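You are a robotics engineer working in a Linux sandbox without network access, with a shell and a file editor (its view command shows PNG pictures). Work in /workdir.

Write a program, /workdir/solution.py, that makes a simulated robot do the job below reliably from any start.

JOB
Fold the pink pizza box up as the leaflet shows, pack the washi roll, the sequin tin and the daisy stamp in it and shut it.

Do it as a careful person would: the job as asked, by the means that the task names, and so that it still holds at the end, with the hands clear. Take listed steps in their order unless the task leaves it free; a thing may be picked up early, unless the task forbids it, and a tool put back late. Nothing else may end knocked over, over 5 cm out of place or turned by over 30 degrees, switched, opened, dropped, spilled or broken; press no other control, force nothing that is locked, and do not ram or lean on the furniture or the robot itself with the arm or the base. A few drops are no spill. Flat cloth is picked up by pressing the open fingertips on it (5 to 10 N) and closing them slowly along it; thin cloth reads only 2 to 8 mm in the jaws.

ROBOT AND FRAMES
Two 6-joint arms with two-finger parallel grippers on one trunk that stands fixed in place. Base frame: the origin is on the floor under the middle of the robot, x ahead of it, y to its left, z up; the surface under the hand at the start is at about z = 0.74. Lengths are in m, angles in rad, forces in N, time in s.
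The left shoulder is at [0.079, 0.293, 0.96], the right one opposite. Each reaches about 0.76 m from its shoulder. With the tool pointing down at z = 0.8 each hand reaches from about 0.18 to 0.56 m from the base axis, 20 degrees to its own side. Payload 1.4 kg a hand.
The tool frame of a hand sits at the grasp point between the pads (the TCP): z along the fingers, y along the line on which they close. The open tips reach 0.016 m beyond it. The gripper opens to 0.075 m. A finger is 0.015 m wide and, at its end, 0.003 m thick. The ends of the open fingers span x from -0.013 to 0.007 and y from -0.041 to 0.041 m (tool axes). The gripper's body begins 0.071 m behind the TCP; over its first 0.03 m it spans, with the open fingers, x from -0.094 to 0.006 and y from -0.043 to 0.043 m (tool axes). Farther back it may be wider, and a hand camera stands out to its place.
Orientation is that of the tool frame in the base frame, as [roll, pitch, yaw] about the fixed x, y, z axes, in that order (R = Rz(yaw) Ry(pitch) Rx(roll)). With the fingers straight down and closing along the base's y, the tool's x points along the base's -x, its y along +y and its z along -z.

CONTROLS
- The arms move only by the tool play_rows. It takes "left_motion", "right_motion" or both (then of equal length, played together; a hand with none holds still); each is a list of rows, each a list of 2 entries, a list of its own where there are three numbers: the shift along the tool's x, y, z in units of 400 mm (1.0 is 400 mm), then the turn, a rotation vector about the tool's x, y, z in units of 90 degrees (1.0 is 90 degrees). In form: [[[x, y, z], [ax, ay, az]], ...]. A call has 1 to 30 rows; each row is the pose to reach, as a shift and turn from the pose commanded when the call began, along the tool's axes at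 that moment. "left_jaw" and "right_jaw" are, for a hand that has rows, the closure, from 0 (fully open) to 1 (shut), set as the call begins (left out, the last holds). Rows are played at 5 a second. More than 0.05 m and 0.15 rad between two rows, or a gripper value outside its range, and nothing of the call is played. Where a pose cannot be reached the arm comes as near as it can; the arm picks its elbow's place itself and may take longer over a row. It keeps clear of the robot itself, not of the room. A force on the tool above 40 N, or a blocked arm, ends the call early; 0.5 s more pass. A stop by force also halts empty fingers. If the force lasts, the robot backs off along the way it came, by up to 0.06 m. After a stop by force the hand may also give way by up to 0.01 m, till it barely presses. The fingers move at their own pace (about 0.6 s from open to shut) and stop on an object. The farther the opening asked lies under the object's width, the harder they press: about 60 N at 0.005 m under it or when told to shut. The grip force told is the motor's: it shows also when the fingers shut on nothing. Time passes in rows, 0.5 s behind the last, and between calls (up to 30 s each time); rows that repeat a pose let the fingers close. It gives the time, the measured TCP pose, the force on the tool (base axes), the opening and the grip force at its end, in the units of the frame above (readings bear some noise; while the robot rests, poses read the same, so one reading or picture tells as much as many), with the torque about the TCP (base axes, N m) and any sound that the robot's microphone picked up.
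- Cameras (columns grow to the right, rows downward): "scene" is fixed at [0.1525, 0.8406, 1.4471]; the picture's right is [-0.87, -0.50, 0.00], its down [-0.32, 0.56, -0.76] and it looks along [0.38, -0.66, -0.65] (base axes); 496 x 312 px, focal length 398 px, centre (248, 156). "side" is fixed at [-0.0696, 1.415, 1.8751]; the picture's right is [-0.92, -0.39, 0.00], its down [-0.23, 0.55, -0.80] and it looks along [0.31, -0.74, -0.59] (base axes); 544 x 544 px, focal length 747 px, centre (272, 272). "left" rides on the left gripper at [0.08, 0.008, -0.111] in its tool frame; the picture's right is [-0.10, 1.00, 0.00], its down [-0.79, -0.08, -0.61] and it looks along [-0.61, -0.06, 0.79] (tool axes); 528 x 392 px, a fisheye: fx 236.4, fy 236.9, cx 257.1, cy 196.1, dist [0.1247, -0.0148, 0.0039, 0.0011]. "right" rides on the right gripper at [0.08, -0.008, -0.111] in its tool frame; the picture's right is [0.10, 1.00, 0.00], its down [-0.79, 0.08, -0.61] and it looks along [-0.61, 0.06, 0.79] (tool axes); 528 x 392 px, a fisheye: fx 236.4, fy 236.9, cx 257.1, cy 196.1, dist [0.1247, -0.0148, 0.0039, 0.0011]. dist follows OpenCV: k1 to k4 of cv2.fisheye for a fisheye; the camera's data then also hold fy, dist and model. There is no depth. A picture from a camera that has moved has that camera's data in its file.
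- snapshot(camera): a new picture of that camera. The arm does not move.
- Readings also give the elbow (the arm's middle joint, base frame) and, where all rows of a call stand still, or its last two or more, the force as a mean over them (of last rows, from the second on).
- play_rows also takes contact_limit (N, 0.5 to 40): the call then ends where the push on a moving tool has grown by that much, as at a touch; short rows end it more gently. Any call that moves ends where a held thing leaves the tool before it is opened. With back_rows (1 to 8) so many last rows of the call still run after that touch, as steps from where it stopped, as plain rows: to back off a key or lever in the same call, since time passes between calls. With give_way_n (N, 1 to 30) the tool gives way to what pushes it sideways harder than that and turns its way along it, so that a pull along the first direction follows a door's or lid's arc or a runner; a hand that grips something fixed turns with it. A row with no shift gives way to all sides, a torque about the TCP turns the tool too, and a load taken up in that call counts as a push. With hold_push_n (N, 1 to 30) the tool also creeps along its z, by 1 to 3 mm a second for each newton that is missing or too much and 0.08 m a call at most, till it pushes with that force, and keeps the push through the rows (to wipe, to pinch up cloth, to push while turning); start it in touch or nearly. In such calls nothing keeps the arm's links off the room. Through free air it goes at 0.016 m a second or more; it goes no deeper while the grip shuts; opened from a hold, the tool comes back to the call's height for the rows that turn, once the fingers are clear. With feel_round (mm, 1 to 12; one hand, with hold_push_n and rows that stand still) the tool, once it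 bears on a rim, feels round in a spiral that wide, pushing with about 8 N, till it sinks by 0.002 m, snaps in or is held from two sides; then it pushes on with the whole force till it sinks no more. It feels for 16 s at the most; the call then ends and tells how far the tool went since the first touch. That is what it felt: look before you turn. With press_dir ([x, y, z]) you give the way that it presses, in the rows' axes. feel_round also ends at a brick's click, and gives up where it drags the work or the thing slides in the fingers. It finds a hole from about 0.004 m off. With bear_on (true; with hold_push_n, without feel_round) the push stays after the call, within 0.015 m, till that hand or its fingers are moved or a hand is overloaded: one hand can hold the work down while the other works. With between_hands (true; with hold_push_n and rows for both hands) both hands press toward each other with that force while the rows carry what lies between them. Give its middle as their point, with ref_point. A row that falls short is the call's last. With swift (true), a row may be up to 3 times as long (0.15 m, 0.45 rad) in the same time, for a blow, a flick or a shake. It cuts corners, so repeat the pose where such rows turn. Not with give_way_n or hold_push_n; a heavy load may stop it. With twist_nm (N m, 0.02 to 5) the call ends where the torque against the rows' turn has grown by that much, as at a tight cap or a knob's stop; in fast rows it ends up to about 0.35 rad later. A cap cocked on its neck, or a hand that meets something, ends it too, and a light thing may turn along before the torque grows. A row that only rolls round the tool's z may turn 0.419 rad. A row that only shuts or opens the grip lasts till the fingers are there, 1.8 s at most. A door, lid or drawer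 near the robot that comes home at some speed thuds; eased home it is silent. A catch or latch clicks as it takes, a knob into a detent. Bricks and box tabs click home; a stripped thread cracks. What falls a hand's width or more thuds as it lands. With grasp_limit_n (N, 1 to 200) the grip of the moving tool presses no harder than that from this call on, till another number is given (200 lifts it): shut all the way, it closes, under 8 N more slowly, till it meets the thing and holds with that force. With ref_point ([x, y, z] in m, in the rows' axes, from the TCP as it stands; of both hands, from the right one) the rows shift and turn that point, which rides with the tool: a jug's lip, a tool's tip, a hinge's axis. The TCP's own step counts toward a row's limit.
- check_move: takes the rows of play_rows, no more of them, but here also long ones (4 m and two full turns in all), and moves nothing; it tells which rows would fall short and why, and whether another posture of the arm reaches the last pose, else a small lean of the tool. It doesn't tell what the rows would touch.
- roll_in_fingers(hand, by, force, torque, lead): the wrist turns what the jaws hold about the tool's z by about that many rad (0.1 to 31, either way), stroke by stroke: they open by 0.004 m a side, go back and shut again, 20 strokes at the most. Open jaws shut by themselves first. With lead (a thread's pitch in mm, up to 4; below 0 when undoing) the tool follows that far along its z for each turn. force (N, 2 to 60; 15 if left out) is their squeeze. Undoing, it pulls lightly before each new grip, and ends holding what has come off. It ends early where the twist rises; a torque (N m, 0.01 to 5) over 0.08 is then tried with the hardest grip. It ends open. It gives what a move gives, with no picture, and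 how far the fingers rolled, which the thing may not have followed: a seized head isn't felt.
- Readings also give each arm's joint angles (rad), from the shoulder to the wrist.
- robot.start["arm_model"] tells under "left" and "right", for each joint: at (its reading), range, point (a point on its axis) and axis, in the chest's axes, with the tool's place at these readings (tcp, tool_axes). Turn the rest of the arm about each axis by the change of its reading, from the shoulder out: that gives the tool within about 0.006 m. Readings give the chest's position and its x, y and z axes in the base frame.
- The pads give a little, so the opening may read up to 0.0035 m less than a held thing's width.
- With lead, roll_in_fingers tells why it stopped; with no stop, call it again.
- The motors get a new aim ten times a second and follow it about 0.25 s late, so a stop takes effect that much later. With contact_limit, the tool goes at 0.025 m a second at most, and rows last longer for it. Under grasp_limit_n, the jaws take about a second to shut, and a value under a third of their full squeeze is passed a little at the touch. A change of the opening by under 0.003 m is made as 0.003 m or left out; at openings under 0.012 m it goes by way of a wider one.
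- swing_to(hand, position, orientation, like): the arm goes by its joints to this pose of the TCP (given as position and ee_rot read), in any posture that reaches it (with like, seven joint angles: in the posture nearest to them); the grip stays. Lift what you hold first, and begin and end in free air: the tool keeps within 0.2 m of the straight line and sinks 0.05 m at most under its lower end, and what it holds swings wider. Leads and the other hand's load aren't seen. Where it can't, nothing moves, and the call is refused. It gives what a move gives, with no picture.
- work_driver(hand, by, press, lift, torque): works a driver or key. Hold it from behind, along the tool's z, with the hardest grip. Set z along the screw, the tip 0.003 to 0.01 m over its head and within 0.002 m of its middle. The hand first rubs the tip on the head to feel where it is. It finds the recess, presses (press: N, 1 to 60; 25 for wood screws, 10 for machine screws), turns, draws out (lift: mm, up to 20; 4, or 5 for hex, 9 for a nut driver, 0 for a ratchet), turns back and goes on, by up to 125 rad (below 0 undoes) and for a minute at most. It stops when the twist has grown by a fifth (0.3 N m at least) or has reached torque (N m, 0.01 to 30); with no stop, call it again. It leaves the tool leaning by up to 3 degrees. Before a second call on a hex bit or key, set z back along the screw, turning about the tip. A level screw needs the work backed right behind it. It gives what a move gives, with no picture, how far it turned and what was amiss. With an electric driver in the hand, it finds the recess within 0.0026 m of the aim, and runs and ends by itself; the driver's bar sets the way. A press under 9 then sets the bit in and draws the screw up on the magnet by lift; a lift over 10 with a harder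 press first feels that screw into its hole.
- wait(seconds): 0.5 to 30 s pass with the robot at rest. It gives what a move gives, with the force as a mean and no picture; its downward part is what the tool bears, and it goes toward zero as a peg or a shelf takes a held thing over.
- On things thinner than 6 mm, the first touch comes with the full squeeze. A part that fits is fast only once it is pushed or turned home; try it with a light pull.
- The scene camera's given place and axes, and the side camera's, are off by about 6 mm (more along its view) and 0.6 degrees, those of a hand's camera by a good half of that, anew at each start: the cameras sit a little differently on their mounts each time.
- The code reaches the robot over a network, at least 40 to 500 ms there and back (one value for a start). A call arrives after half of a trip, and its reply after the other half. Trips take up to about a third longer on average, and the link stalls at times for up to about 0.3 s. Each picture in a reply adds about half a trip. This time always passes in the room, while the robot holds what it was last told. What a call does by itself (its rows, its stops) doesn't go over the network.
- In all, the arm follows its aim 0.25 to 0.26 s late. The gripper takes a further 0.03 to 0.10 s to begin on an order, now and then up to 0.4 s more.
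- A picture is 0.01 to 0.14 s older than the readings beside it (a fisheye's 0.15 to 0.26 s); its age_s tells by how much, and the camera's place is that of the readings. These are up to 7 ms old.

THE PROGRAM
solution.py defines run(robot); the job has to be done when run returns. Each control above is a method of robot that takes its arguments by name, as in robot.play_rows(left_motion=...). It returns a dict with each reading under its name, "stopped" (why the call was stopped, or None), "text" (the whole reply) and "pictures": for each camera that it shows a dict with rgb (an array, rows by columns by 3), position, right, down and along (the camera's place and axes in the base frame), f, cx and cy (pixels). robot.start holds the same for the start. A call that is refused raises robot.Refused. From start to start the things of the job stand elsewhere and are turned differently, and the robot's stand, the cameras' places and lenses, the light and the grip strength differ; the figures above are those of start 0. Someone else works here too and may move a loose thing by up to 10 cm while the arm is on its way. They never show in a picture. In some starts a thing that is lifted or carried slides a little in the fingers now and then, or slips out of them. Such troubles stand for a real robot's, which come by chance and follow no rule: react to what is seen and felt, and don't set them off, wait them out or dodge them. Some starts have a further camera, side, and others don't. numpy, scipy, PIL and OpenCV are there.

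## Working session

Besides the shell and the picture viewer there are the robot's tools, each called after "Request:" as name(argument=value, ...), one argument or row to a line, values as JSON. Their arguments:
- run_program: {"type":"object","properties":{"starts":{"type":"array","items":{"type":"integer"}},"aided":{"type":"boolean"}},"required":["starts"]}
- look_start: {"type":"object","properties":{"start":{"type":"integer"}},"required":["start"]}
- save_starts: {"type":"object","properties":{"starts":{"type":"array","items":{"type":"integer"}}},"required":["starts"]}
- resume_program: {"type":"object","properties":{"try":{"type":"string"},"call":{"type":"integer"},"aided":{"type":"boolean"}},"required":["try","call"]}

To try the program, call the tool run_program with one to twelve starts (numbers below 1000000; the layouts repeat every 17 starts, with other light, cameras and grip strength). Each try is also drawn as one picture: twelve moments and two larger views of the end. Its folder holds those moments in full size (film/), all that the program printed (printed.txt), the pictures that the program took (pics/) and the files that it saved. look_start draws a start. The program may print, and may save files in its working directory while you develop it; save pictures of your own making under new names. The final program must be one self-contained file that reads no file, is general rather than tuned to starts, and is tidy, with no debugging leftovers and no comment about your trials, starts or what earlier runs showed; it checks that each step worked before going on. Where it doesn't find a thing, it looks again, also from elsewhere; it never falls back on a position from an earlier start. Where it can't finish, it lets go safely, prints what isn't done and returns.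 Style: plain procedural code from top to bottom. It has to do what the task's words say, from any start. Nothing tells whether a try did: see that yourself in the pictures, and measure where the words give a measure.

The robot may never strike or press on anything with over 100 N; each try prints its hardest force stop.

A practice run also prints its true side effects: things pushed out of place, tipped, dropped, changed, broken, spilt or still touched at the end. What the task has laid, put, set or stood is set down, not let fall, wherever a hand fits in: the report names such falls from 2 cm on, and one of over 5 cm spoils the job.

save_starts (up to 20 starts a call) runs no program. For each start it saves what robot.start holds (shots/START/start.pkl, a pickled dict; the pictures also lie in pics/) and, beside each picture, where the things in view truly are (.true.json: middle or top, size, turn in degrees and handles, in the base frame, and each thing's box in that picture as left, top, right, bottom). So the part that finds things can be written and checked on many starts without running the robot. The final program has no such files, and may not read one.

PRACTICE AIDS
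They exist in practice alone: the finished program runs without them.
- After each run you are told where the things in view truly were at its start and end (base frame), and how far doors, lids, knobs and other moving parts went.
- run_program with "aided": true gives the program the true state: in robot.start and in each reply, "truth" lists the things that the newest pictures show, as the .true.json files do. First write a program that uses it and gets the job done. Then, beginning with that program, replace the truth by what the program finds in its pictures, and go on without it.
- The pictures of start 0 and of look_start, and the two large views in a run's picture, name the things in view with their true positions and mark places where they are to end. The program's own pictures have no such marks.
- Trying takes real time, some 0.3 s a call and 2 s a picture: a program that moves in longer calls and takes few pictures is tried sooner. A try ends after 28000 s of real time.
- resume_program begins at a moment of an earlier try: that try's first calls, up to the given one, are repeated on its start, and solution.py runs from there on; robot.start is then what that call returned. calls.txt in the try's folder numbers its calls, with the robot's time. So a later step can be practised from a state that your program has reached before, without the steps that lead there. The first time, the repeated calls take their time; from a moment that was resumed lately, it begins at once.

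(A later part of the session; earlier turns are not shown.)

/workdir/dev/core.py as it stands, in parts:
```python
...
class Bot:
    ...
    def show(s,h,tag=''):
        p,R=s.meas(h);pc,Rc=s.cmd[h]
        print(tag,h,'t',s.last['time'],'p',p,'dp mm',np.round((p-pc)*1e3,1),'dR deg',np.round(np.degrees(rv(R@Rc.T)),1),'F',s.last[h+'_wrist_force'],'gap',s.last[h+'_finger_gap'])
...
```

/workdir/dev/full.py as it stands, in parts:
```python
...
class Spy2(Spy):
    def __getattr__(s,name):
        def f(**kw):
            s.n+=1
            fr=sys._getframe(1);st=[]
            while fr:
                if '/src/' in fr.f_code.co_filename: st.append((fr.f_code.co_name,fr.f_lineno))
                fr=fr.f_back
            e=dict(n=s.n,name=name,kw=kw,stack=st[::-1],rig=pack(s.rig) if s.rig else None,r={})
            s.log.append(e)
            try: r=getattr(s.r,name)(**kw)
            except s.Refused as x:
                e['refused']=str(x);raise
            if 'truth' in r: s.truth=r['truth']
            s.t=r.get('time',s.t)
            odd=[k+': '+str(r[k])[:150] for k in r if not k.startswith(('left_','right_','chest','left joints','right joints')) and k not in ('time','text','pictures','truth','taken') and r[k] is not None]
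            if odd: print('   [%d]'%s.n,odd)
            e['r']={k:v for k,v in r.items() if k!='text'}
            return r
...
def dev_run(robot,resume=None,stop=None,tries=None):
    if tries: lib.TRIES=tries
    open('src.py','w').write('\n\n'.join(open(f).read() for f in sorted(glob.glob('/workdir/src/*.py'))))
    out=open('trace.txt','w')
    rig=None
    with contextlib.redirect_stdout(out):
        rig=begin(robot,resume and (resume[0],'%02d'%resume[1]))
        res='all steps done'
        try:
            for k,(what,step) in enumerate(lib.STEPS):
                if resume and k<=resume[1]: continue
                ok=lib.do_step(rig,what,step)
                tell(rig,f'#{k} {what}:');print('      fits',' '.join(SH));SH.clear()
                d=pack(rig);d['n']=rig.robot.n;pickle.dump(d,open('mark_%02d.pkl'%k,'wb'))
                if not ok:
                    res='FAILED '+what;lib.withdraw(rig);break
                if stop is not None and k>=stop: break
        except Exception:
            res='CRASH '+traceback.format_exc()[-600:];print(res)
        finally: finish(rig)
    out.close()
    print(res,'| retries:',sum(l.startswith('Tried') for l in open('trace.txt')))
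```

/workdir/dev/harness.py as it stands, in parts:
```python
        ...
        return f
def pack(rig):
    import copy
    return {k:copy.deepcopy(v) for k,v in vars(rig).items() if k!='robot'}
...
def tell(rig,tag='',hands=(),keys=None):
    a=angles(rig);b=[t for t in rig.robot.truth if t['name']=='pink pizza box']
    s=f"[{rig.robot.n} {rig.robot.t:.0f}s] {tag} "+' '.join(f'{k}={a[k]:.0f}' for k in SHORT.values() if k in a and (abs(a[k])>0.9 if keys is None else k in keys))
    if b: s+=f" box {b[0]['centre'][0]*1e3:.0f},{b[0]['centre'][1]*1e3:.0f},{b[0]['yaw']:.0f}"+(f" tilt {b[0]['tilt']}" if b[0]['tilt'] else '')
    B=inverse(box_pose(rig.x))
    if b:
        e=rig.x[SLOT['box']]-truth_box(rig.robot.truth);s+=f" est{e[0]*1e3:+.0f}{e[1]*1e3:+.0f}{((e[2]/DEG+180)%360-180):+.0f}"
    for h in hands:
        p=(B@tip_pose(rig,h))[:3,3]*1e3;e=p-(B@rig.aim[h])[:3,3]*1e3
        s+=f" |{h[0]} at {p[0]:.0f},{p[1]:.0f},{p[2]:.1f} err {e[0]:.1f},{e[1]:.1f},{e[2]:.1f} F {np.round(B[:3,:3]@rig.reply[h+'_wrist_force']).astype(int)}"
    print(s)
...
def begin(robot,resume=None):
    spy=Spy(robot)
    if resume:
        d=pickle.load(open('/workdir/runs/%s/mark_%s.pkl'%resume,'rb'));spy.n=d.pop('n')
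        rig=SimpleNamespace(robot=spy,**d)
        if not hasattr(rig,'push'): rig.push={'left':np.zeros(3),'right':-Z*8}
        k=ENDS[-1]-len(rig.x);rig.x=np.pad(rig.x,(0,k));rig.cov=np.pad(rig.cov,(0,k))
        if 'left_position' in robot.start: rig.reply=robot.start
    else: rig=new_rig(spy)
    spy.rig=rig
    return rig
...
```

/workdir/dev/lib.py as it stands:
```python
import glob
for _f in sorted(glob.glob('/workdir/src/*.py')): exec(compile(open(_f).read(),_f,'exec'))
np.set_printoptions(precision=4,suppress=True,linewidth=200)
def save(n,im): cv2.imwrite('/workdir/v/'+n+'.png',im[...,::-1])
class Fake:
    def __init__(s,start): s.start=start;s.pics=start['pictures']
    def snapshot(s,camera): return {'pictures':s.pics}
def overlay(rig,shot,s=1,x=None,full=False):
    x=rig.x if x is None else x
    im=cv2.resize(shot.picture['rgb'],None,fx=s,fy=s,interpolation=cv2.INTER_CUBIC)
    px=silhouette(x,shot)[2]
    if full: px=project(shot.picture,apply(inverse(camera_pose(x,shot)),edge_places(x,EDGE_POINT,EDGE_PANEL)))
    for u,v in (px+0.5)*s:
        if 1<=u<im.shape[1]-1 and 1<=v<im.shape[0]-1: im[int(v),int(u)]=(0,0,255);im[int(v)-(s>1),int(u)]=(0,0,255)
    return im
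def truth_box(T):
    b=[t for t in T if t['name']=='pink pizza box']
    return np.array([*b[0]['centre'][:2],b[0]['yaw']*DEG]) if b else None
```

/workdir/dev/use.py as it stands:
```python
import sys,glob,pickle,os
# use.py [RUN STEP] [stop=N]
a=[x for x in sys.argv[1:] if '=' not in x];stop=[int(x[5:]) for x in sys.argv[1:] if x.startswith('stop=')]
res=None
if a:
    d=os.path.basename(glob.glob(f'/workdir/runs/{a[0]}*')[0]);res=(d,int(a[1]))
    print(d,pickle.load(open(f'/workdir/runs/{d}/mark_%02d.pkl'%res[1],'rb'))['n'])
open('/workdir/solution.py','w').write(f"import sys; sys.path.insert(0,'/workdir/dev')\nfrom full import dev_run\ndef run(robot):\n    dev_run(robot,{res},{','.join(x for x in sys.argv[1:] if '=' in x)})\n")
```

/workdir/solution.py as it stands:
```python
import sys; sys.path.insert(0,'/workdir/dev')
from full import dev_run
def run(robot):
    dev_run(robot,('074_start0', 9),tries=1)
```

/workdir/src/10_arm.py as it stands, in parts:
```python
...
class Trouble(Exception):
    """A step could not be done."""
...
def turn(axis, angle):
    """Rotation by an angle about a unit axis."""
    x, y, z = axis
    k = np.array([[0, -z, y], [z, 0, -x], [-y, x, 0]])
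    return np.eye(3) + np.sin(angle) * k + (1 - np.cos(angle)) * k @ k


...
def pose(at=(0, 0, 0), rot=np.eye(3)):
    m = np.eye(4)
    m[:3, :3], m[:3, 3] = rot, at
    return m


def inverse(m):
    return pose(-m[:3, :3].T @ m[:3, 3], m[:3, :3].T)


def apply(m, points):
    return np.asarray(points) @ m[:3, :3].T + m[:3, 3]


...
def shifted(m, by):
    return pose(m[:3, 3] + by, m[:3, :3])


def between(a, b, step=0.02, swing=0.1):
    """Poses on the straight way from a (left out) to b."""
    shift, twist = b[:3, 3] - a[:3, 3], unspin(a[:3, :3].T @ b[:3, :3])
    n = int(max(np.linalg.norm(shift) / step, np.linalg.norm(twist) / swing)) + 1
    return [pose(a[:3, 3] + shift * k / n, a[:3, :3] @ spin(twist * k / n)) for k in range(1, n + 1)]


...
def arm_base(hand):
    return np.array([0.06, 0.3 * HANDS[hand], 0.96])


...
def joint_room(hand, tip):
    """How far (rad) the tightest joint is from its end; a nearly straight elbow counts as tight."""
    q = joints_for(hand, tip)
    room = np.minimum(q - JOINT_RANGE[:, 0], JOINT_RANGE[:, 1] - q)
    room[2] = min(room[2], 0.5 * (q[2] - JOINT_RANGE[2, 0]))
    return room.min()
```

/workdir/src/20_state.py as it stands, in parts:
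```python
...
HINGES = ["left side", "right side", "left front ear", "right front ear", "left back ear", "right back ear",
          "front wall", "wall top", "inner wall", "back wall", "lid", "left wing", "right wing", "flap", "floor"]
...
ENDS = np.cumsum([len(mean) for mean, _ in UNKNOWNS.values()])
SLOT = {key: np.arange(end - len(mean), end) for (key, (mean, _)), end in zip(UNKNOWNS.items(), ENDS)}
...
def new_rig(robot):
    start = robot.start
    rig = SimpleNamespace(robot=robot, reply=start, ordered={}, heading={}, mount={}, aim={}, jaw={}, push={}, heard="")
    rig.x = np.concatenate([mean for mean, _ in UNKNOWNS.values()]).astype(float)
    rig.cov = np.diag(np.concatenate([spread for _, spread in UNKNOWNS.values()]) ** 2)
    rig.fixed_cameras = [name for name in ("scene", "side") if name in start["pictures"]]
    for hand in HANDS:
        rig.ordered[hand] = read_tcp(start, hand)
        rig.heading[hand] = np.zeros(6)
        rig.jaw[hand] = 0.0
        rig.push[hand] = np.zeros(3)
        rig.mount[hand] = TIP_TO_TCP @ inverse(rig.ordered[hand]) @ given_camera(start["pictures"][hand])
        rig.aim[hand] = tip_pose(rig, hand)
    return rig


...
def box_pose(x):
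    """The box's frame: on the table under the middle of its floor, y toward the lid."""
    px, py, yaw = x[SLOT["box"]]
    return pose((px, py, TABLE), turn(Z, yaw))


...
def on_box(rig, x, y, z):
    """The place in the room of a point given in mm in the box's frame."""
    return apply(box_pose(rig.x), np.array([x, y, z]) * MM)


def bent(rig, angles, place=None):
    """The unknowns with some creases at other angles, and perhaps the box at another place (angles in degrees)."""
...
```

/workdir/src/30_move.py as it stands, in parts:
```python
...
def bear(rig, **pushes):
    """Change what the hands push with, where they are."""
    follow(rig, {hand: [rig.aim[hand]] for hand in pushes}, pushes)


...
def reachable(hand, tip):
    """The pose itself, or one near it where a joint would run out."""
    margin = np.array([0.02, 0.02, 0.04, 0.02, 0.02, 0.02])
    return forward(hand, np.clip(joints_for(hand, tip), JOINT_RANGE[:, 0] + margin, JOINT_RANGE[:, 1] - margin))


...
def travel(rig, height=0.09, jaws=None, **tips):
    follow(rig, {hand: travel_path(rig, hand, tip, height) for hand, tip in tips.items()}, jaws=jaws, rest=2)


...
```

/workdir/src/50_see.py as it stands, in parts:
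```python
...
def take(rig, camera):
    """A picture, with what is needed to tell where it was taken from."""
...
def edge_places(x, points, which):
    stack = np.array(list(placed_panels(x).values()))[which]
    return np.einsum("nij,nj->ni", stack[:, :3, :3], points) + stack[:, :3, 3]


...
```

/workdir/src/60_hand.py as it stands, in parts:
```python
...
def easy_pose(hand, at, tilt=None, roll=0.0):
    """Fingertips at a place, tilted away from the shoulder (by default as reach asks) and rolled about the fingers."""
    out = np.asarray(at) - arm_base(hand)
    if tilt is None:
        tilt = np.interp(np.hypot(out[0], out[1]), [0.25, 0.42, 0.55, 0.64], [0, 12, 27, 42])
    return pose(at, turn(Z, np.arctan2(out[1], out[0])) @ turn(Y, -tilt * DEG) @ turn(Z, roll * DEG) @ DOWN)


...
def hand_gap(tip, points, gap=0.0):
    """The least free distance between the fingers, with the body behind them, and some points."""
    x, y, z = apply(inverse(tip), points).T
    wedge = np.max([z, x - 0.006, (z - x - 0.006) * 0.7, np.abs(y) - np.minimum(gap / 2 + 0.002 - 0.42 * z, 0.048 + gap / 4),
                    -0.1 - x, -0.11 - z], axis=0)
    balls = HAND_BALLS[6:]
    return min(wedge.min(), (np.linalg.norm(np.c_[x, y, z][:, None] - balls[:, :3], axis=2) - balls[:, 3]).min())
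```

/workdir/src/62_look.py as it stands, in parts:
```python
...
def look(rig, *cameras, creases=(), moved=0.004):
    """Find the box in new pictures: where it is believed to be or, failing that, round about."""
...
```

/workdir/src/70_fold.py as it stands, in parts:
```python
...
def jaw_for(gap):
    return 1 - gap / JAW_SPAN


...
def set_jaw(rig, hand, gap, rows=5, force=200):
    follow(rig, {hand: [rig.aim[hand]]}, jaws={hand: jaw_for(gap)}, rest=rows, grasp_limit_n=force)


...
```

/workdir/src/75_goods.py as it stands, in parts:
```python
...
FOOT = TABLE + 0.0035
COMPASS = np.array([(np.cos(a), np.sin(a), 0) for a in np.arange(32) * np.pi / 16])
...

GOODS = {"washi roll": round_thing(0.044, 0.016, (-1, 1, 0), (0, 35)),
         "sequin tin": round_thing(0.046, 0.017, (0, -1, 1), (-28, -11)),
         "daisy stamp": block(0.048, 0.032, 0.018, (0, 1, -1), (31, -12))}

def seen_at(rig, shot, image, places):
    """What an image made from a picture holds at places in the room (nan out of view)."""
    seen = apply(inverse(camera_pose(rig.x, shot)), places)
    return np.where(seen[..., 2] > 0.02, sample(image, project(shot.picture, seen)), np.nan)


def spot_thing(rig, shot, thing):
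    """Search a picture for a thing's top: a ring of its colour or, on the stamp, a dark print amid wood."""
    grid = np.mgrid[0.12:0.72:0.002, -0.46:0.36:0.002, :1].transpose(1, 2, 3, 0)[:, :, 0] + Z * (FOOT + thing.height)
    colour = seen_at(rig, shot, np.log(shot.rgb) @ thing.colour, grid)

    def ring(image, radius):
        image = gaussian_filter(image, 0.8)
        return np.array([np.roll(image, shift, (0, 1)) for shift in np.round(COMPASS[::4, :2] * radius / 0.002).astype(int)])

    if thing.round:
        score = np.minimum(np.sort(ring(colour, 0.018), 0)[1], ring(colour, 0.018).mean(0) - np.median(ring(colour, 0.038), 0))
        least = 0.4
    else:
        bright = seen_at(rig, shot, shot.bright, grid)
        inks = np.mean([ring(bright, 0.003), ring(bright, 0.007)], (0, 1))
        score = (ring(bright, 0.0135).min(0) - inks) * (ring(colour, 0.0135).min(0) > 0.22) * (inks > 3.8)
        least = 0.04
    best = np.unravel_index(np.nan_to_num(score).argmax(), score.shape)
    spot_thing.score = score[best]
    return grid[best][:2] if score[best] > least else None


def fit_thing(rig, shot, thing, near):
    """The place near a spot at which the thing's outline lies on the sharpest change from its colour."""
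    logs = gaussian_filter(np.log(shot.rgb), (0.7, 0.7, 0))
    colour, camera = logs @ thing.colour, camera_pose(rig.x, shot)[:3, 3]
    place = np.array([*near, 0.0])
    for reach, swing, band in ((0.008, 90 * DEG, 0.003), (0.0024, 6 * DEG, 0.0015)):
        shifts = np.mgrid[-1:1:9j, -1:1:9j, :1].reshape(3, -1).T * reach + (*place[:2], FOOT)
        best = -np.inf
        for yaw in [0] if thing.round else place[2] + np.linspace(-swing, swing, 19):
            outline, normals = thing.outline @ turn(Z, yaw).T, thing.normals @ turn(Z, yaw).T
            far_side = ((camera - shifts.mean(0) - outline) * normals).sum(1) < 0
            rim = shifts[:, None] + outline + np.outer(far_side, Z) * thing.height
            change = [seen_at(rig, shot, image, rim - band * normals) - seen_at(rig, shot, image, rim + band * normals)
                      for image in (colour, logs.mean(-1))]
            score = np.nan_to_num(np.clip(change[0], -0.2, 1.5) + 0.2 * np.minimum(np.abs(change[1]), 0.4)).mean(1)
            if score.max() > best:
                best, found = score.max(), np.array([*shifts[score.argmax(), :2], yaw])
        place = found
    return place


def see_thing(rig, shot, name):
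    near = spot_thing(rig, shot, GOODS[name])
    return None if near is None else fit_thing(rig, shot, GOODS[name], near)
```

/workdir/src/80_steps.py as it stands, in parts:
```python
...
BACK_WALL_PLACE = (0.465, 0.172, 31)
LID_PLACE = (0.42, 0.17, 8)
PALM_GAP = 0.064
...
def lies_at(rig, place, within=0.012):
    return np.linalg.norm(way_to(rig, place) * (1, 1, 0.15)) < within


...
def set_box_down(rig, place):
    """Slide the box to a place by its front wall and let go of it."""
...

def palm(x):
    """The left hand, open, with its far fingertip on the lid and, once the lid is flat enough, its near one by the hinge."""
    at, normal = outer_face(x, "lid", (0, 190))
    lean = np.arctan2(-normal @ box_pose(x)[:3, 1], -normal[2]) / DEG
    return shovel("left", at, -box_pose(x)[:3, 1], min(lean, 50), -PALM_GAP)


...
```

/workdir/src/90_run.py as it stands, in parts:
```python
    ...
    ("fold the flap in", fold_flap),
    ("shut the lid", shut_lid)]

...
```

View /workdir/v/a.png

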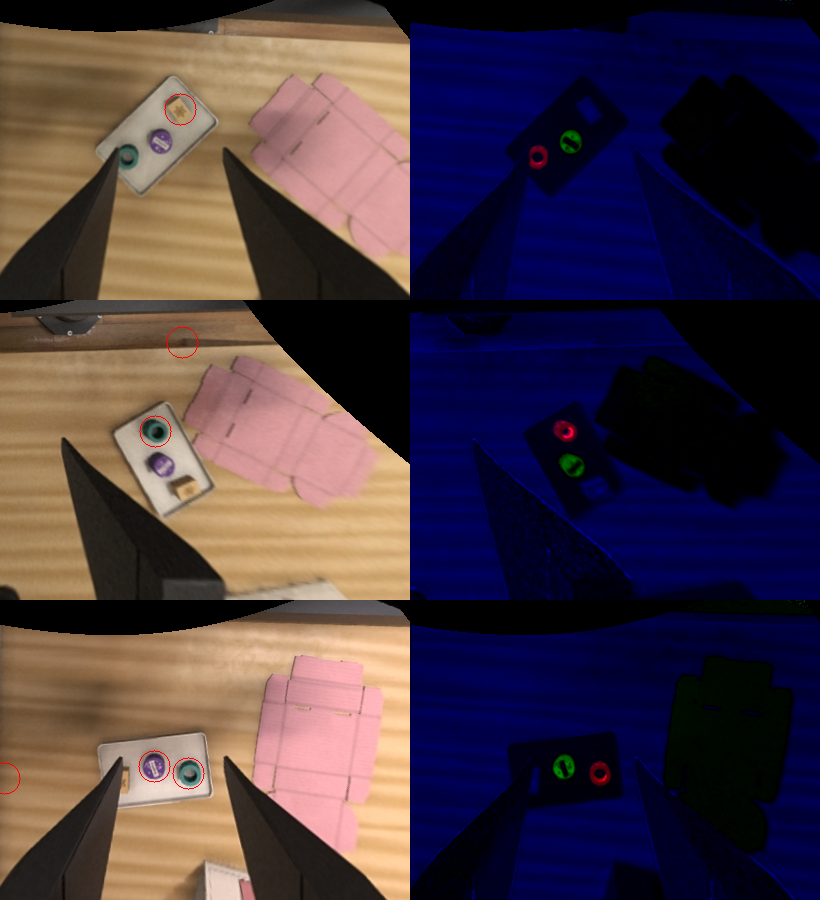

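```bash
cd /workdir && python3 - <<'E'
p='src/75_goods.py';s=open(p).read()
a=s.index('def spot_thing');b=s.index('def fit_thing')
s=s[:a]+'''def spot_thing(rig, shot, thing):
    """Search a picture for a thing's top: a ring of its colour or, on the stamp, a dark print amid light wood."""
    grid = np.mgrid[0.1:0.74:0.002, -0.48:0.38:0.002, :1].transpose(1, 2, 3, 0)[:, :, 0] + Z * (FOOT + thing.height)
    colour, bright = (gaussian_filter(seen_at(rig, shot, image, grid), 0.8) for image in (np.log(shot.rgb) @ thing.colour, shot.bright))

    def ring(image, radius):
        shifts = np.round(COMPASS[::4, :2] * radius / 0.002).astype(int)
        return np.array([np.roll(image, shift, (0, 1))[20:-20, 20:-20] for shift in shifts])

    around = np.median(ring(colour, 0.038), 0)
    if thing.round:
        inside = np.sort(ring(colour, 0.018), 0)
        score = np.minimum(inside[1], inside.mean(0) - around) * (ring(bright, 0.018).mean(0) > 3.3)
    else:
        wood, margin = ring(colour, 0.0135).min(0), ring(bright, 0.0135).min(0)
        ink = margin - np.mean([ring(bright, 0.003), ring(bright, 0.007)], (0, 1))
        shade = np.minimum(margin - np.nanmedian(bright), 0)
        score = (ink > 0.04) * (wood > 0.2) * (margin > 3.8) * (ink + 0.5 * np.clip(wood - around, 0, 0.3) + 0.2 * shade)
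    best = np.unravel_index(np.nan_to_num(score).argmax(), score.shape)
    spot_thing.score = score[best]
    return grid[20:, 20:][best][:2] if score[best] > 0.13 else None


'''+s[b:]
a=s.index('def see_thing')
s=s[:a]+'''def see_things(rig, *names):
    """Look for things with the right hand's camera and note the places of those that show. True if the first does."""
    shot = take(rig, "right")
    spots = {name: spot_thing(rig, shot, GOODS[name]) for name in names}
    rig.things.update({name: fit_thing(rig, shot, GOODS[name], near) for name, near in spots.items() if near is not None})
    return spots[names[0]] is not None


def look_for(rig, name, *views):
    """Look for a thing from some places, and then from all over the table."""
    for at in (*views, (0.33, -0.16, 0.96), (0.46, -0.27, 0.92), (0.45, -0.02, 0.92), on_box(rig, 10, 0, 170), (0.3, -0.32, 0.94)):
        travel(rig, 0.12, {"right": 0}, right=reachable("right", easy_pose("right", at)))
        if see_things(rig, name, *(other for other in GOODS if other != name)):
            return
    raise Trouble(f"the {name} is nowhere to be seen")


def top_outline(name, place):
    return GOODS[name].outline @ turn(Z, place[2]).T + (place[0], place[1], FOOT + GOODS[name].height)


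def room_in_box(rig, name, place):
    """How far a thing at a place keeps from where the wings and the flap come down, and from the back."""
    x, y, _ = apply(inverse(box_pose(rig.x)), top_outline(name, place)).T
    return min(0.069 - np.abs(x).max(), y.min() + 0.047, 0.065 - y.max())


def slanted(place, heading, tilt):
    """The fingertips on the ground at a place, tilted toward a heading, with the jaws' line level."""
    return pose((place[0], place[1], FOOT + 0.003), turn(Z, heading) @ turn(Y, -tilt * DEG) @ DOWN)


def ease_of(tip, gap, obstacles):
    """A mark for a pose of the right hand: its room among obstacles, and a little for its joints' room."""
    joints = min(joint_room("right", shifted(tip, rise * Z)) for rise in (0, 0.08))
    if joints < 0.1 or (apply(tip, HAND_BALLS[:, :3])[:, 0] - HAND_BALLS[:, 3]).min() < 0.17:
        return -1
    return min(hand_gap(tip, obstacles, gap), 0.008) + 0.01 * min(joints, 0.4)


def obstacles_for(rig, name):
    edges = edge_places(rig.x, EDGE_POINT, EDGE_PANEL)
    others = [top_outline(other, place) for other, place in rig.things.items() if other != name]
    return np.vstack([edges[edges[:, 2] > TABLE + 0.012], *others])


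def choose_grasp(rig, name):
    """The best way to take a thing from outside: the hand's pose and tilt, the thing's width and its turn in the hand."""
    thing, place, obstacles = GOODS[name], rig.things[name], obstacles_for(rig, name)
    outward = np.arctan2(*(place[:2] - arm_base("right")[:2])[::-1])
    grasps = []
    for heading in outward + np.arange(-8, 9) * 15 * DEG if thing.round else place[2] + np.arange(4) * 90 * DEG:
        width = 2 * (thing.outline @ turn(Z, heading - place[2])[:, 1]).max()
        for tilt in (22, 28, 33, 38):
            tip = slanted(place, heading, tilt)
            mark = ease_of(tip, width + 0.016, obstacles) + 0.002 * np.cos(heading - outward) - 0.0003 * abs(tilt - 29) - 0.2 * width
            grasps.append(SimpleNamespace(mark=mark, tip=tip, tilt=tilt, width=width, turned=place[2] - heading))
    best = max(grasps, key=lambda grasp: grasp.mark)
    if best.mark < -0.015:
        raise Trouble(f"the hand can't get at the {name}")
    return best


def choose_slot(rig, name, grasp):
    """The hand's pose for setting a held thing down in the box, as near its slot as there is room."""
    thing, obstacles, yaw = GOODS[name], obstacles_for(rig, name), rig.x[SLOT["box"]][2]
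    others = [top_outline(other, place) for other, place in rig.things.items() if other != name] + [np.zeros((1, 3))]
    spots = sorted(np.mgrid[-48:49:4, -32:45:4].reshape(2, -1).T, key=lambda spot: np.linalg.norm(spot - thing.slot))
    best = (-0.03, None)
    for spot in spots:
        detour = 0.25 * np.linalg.norm(spot - thing.slot) * MM
        for heading in yaw + np.arange(-15, 121, 15) * DEG if 0.019 - detour > best[0] else ():
            place = np.array([*on_box(rig, *spot, 0)[:2], heading + grasp.turned])
            beyond = np.vstack(others)[:, None] - top_outline(name, place)
            apart = (beyond * (thing.normals @ turn(Z, place[2]).T)).sum(2).max(1).min()
            room, tip = min(apart, room_in_box(rig, name, place), 0.007), slanted(place, heading, grasp.tilt)
            if room > 0.002:
                best = max(best, (room + ease_of(tip, grasp.width + 0.008, obstacles) - detour, tip), key=lambda pair: pair[0])
    if best[1] is None:
        raise Trouble(f"there is no room for the {name} in the box")
    return best[1]


def touch_down(rig, tip):
    go(rig, "right", shifted(tip, 0.012 * Z), step=0.008)
    go(rig, "right", tip, step=0.003, push=-2.5 * Z, rest=2)
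    bear(rig, right=NO_PUSH)


def pick_up(rig, name):
    """Hover over a thing till a last look finds it under the hand, and take it."""
    grasp = choose_grasp(rig, name)
    for _ in range(5):
        travel(rig, 0.085, {"right": 0}, right=shifted(grasp.tip, 0.05 * Z))
        if not see_things(rig, name):
            look_for(rig, name)
        grasp = choose_grasp(rig, name)
        if len(between(rig.aim["right"], shifted(grasp.tip, 0.05 * Z), 0.02, 0.3)) == 1:
            break
    else:
        raise Trouble(f"the {name} doesn't show under the hand")
    choose_slot(rig, name, grasp)
    go(rig, "right", shifted(grasp.tip, 0.035 * Z), jaw=jaw_for(grasp.width + 0.016), step=0.008)
    touch_down(rig, grasp.tip)
    set_jaw(rig, "right", 0, 8, 15)
    if abs(rig.reply["right_finger_gap"] - grasp.width + 0.001) > 0.005:
        raise Trouble(f"the {name} wasn't squarely between the fingers")
    return grasp


def set_down(rig, tip, grasp):
    travel(rig, 0.085, right=shifted(tip, 0.07 * Z))
    touch_down(rig, tip)
    set_jaw(rig, "right", grasp.width + 0.008, 4)
    go(rig, "right", shifted(tip, 0.08 * Z), step=0.008)
'''
open(p,'w').write(s)
p='src/20_state.py';s=open(p).read()
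s=s.replace('push={}, heard="")','push={}, things={}, heard="")')
open(p,'w').write(s)
p='src/80_steps.py';s=open(p).read()
s=s.replace('''LID_PLACE =''','''PACK_PLACE = (0.35, 0.17, 12)
LID_PLACE =''')
s=s.replace('''def palm(x):''','''def pack(rig, name):
    if not lies_at(rig, PACK_PLACE, 0.025):
        set_box_down(rig, PACK_PLACE)
    look_for(rig, name)
    if room_in_box(rig, name, rig.things[name]) < -0.003:
        grasp = pick_up(rig, name)
        try:
            travel(rig, 0.085, right=shifted(choose_slot(rig, name, grasp), 0.08 * Z))
            look(rig, "left", "right", moved=0.002)
            slot = choose_slot(rig, name, grasp)
        except Slip:
            raise
        except Trouble:
            set_down(rig, grasp.tip, grasp)
            raise
        set_down(rig, slot, grasp)
        look_for(rig, name, on_box(rig, 10, 0, 170))
    return room_in_box(rig, name, rig.things[name]) > -0.003


def palm(x):''')
open(p,'w').write(s)
p='src/90_run.py';s=open(p).read()
s=s.replace('''    ("shut the lid"''','''    ("pack the washi roll", lambda rig: pack(rig, "washi roll")),
    ("pack the sequin tin", lambda rig: pack(rig, "sequin tin")),
    ("pack the daisy stamp", lambda rig: pack(rig, "daisy stamp")),
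    ("shut the lid"''')
open(p,'w').write(s)
p='dev/harness.py';s=open(p).read()
s=s.replace('''        k=ENDS[-1]''','''        if not hasattr(rig,'things'): rig.things={}
        k=ENDS[-1]''')
s=s.replace('def pack(rig):','def packrig(rig):').replace('pack(s.rig)','packrig(s.rig)').replace('d=pack(rig)','d=packrig(rig)')
s=s.replace('''    for h in hands:
        p=''','''    if b and getattr(rig,'things',None):
        TB=inverse(pose((*b[0]['centre'][:2],TABLE),turn(Z,b[0]['yaw']*DEG)))
        for t in rig.robot.truth:
            if t['name'] in rig.things and (keys is None or t['name'][0]+t['name'][1] in keys):
                p=apply(TB,t['centre'])*1e3;e=(rig.things[t['name']][:2]-t['centre'][:2])*1e3
                s+=f" {t['name'][:2]}({p[0]:.0f},{p[1]:.0f},{p[2]:.0f}"+(f" tilt{t['tilt']}" if t.get('tilt') else '')+(f" e{e[0]:+.0f}{e[1]:+.0f}" if abs(e).max()<30 else '')+")"
    for h in hands:
        p=''')
open(p,'w').write(s)
p='dev/full.py';s=open(p).read()
s=s.replace('pack(s.rig)','packrig(s.rig)').replace('d=pack(rig)','d=packrig(rig)')
open(p,'w').write(s)
E
cat > /tmp/a.py <<'E'
import sys;sys.path.insert(0,'/workdir/dev')
from lib import *
import pickle,json,glob,time
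for n in range(17):
    T={}
    for f in glob.glob(f'/workdir/shots/{n}/pics/*.true.json'):
        for t in json.load(open(f))['things']: T[t['name']]=t
    st=pickle.load(open(f'/workdir/shots/{n}/start.pkl','rb'));rig=new_rig(Fake(st))
    shot=take(rig,'right');sc=[]
    for k in GOODS: spot_thing(rig,shot,GOODS[k]);sc.append('%.2f'%spot_thing.score)
    rig.x=bent(rig,{h:90 for h in HINGES}|{'floor':0,'lid':0,'back wall':36,'flap':64});rig.x[SLOT['box']]=(.35,.17,12*DEG)
    rig.things={k:np.array([*T[k]['centre'][:2],T[k]['yaw']*DEG]) for k in GOODS}
    out=[];t0=time.time()
    for k in GOODS:
        g=choose_grasp(rig,k);h=rig.things[k][2]-g.turned
        tip=choose_slot(rig,k,g);p=apply(inverse(box_pose(rig.x)),tip[:3,3])*1e3;hh=np.arctan2(tip[1,2],tip[0,2])
        c=hand_gap(tip,obstacles_for(rig,k),g.width+.008)
        rig.things[k]=np.array([*tip[:2,3],hh+g.turned])
        out.append('h%4.0f t%d w%.0f j%.2f > %3.0f,%3.0f h%3.0f c%2.0f'%((h/DEG+180)%360-180,g.tilt,g.width*1e3,joint_room('right',g.tip),p[0],p[1],hh/DEG-12,c*1e3))
    print('%2d'%n,*sc,' | '.join(out),'%.0fs'%(time.time()-t0))
E
python3 /tmp/a.py
```

```text
 0 0.39 0.32 0.27 h  14 t28 w44 j0.91 >   4, 28 h 45 c 9 | h  10 t28 w46 j0.87 > -28,-16 h105 c 4 | h  39 t28 w32 j0.67 >  36,-12 h 60 c 2 2s
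 1 0.53 0.02 0.13 h  29 t28 w44 j0.63 >   4, 28 h 45 c 9 | h  20 t28 w46 j0.86 > -28,-16 h105 c 4 | h  76 t28 w32 j0.67 >  36,-12 h 60 c 2 2s
 2 0.38 0.30 0.32 h  12 t28 w44 j0.86 >   4, 28 h 45 c 9 | h  11 t28 w46 j0.73 > -28,-16 h105 c 4 | h -60 t28 w32 j0.72 >  36,-12 h 60 c 2 1s
 3 0.49 0.38 0.29 h   4 t33 w44 j0.44 >   0, 32 h 75 c10 | h  12 t28 w46 j0.50 > -16,-16 h 90 c 8 | h   0 t28 w32 j0.42 >  40,-12 h  0 c 5 1s
 4 0.46 0.32 0.29 h  47 t28 w44 j0.64 >   4, 28 h 45 c 9 | h  35 t28 w46 j0.74 > -28,-16 h105 c 4 | h  69 t28 w32 j0.82 >  36,-12 h 60 c 2 1s
 5 0.48 0.33 nan h  13 t28 w44 j0.84 >   4, 28 h 45 c 9 | h   4 t28 w46 j0.79 > -28,-16 h105 c 4 | h  34 t28 w32 j0.54 >  36,-12 h 60 c 2 2s
 6 0.46 0.31 0.31 h  -0 t28 w44 j0.60 >   4, 28 h 45 c 9 | h   7 t28 w46 j0.89 > -28,-16 h105 c 4 | h -42 t28 w32 j0.76 >  36,-12 h 60 c 2 2s
 7 0.45 0.29 0.30 h  26 t28 w44 j0.83 >   4, 28 h 45 c 9 | h  36 t28 w46 j0.63 > -28,-16 h105 c 4 | h  78 t28 w32 j0.43 >  36,-12 h 60 c 2 2s
 8 0.44 0.38 0.23 h  24 t28 w44 j0.40 >   4, 28 h 45 c 9 | h  18 t28 w46 j0.63 > -28,-16 h105 c 4 | h -26 t28 w32 j0.92 >  36,-12 h 60 c 2 3s
 9 nan 0.35 0.30 h  81 t28 w44 j0.30 >   4, 28 h 45 c 9 | h  55 t28 w46 j0.41 > -28,-16 h105 c 4 | h -61 t28 w32 j0.51 >  36,-12 h 60 c 2 2s
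10 0.42 0.26 0.05 h  26 t28 w44 j0.88 >   4, 28 h 45 c 9 | h  24 t28 w46 j0.78 > -28,-16 h105 c 4 | h  21 t28 w48 j0.55 >  28,-20 h 90 c-2 3s
11 0.46 0.30 0.31 h  38 t28 w44 j0.79 >   4, 28 h 45 c 9 | h  32 t28 w46 j0.87 > -28,-16 h105 c 4 | h  60 t28 w32 j0.82 >  36,-12 h 60 c 2 4s
12 nan 0.32 0.32 h  25 t28 w44 j0.48 >   4, 28 h 45 c 9 | h  32 t28 w46 j0.61 > -28,-16 h105 c 4 | h  67 t28 w32 j0.76 >  36,-12 h 60 c 2 3s
13 0.45 0.36 0.25 h  15 t28 w44 j0.66 >   4, 28 h 45 c 9 | h  13 t28 w46 j0.87 > -28,-16 h105 c 4 | h -57 t28 w32 j0.87 >  36,-12 h 60 c 2 3s
14 0.47 0.32 0.29 h  22 t28 w44 j0.39 >   4, 28 h 45 c 9 | h  27 t28 w46 j0.64 > -28,-16 h105 c 4 | h  91 t28 w32 j0.72 >  36,-12 h 60 c 2 2s
15 0.42 0.34 0.28 h  29 t28 w44 j0.82 >   4, 28 h 45 c 9 | h  20 t28 w46 j0.75 > -28,-16 h105 c 4 | h  55 t28 w32 j0.47 >  36,-12 h 60 c 2 3s
16 0.41 0.45 nan h  28 t28 w44 j0.76 >   4, 28 h 45 c 9 | h  20 t28 w46 j0.87 > -28,-16 h105 c 4 | h   1 t28 w32 j0.83 >  36,-12 h 60 c 2 3s
```

```bash
cd /workdir && sed -i 's/0.008) + 0.01 \* min(joints, 0.4)/0.008) + 0.004 * min(joints, 0.4)/; s/detour = 0.25 \*/detour = 0.4 */; s/if 0.019 - detour/if 0.017 - detour/; s/(0, 35)),/(0, 36)),/; s/(-28, -11)),/(-28, -12)),/; s/(31, -12))}/(32, -12))}/' src/75_goods.py && sed -i 's/for n in range(17)/for n in (0,3,9,10)/' /tmp/a.py && python3 /tmp/a.py; python3 dev/use.py 075_start0 13 tries=1
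```

```text
 0 0.39 0.32 0.27 h  14 t28 w44 j0.91 >   0, 36 h 90 c12 | h  10 t28 w46 j0.87 > -24,-12 h105 c 7 | h  39 t28 w32 j0.67 >  36,-12 h  0 c 5 1s
 3 0.49 0.38 0.29 h  19 t28 w44 j0.35 >   0, 36 h 90 c12 | h  12 t28 w46 j0.50 > -24,-12 h105 c 7 | h   0 t28 w32 j0.42 >  36,-12 h  0 c 6 1s
 9 nan 0.35 0.30 h  81 t28 w44 j0.30 >   0, 36 h 90 c12 | h  40 t28 w46 j0.34 > -24,-12 h105 c 7 | h -61 t28 w32 j0.51 >  36,-12 h  0 c 6 1s
10 0.42 0.26 0.05 h  26 t28 w44 j0.88 >   0, 36 h 90 c12 | h  24 t28 w46 j0.78 > -24,-12 h105 c 7 | h  21 t28 w48 j0.55 >  40, -8 h  0 c 3 1s
075_start0 362
```

Request:
resume_program(
  try="075_start0",
  call=362,
  aided=true,
)

```text
start 0: the program ran to its end; ended at 1169 s after 87 calls; force stops 0; side effects: none; picture: runs/076_start0/film.png
truly, at the start (base frame, m): pink pizza box middle [0.422, 0.224, 0.741], turned -38.0 degrees; washi roll middle [0.449, -0.203, 0.752], turned 47.0 degrees; pink pizza box inside top [0.423, 0.225, 0.743], turned -38.0 degrees; sequin tin middle [0.412, -0.137, 0.752], turned 59.0 degrees; daisy stamp middle [0.346, -0.103, 0.753], turned 39.0 degrees; pink pizza box front wall middle [0.364, 0.151, 0.741], turned to -0.0 degrees (shut 90.0, open 0.0); pink pizza box wall top middle [0.347, 0.129, 0.741], turned to -0.0 degrees (shut 90.0, open 0.0); pink pizza box inner wall middle [0.331, 0.108, 0.741], turned to 0.0 degrees (shut 90.0, open 0.0); pink pizza box left front ear middle [0.284, 0.211, 0.741], turned to -0.0 degrees (shut 90.0, open 0.0); pink pizza box left side middle [0.343, 0.286, 0.741], turned to -0.0 degrees (shut 90.0, open 0.0); pink pizza box right front ear middle [0.442, 0.087, 0.741], turned to -0.0 degrees (shut 90.0, open 0.0);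 pink pizza box right side middle [0.501, 0.162, 0.741], turned to -0.0 degrees (shut 90.0, open 0.0); goods tray middle [0.404, -0.146, 0.746], turned 47.0 degrees; pink pizza box back wall middle [0.479, 0.298, 0.741], turned to -0.0 degrees (shut 90.0, open 0.0); pink pizza box left back ear middle [0.4, 0.359, 0.741], turned to 0.0 degrees (shut 90.0, open 0.0); pink pizza box right back ear middle [0.558, 0.235, 0.741], turned to 0.0 degrees (shut 90.0, open 0.0)
truly, at the end (base frame, m): pink pizza box middle [0.352, 0.176, 0.741], turned 11.0 degrees; washi roll middle [0.344, 0.21, 0.751], turned 118.0 degrees; pink pizza box inside top [0.352, 0.178, 0.743], turned 11.0 degrees; sequin tin middle [0.323, 0.162, 0.751], turned 139.0 degrees; daisy stamp middle [0.352, -0.1, 0.753], turned 41.0 degrees; pink pizza box lid flap middle [0.311, 0.38, 0.864], turned to 63.6 degrees (shut 90.0, open 0.0); pink pizza box lid middle [0.32, 0.334, 0.807], turned to 2.7 degrees (shut 90.0, open 0.0); pink pizza box right lid wing middle [0.392, 0.34, 0.823], turned to 90.1 degrees (shut 90.0, open 0.0); pink pizza box left lid wing middle [0.251, 0.311, 0.823], turned to 88.9 degrees (shut 90.0, open 0.0); goods tray middle [0.412, -0.141, 0.746], turned 49.0 degrees; pink pizza box back wall middle [0.334, 0.264, 0.755], turned to 34.0 degrees (shut 90.0, open 0.0); pink pizza box right back ear middle [0.387, 0.253, 0.766], turned to 84.1 degrees (shut 90.0, open 0.0); pink pizza box left back ear middle [0.29, 0.232, 0.766], turned to 87.8 degrees (shut 90.0, open 0.0); pink pizza box right side middle [0.427, 0.192, 0.766], turned to 89.2 degrees (shut 90.0, open 0.0); pink pizza box left side middle [0.277, 0.161, 0.766], turned to 89.2 degrees (shut 90.0, open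 0.0); pink pizza box left front ear middle [0.319, 0.102, 0.766], turned to 89.6 degrees (shut 90.0, open 0.0)
truly, parts that move: pink pizza box front wall turns from 90 (shut) to 0 (open) degrees: -0 at the start, -0 to 90.5 on the way, 89.4 at the end; pink pizza box wall top turns from 90 (shut) to 0 (open) degrees: -0 at the start, -0 to 90 on the way, 88 at the end; pink pizza box inner wall turns from 90 (shut) to 0 (open) degrees: 0 at the start, 0 to 91.5 on the way, 91.2 at the end; pink pizza box left front ear turns from 90 (shut) to 0 (open) degrees: -0 at the start, -0 to 90 on the way, 89.6 at the end; pink pizza box left side turns from 90 (shut) to 0 (open) degrees: -0 at the start, -0 to 89.2 on the way, 89.2 at the end; pink pizza box right front ear turns from 90 (shut) to 0 (open) degrees: -0 at the start, -0 to -0 on the way, -0 at the end; pink pizza box right side turns from 90 (shut) to 0 (open) degrees: -0 at the start, -0 to 89.2 on the way, 89.2 at the end; pink pizza box back wall turns from 90 (shut) to 0 (open) degrees: -0 at the start, -0.8 to 86.9 on the way, 34 at the end
FAILED pack the daisy stamp | retries: 1
```

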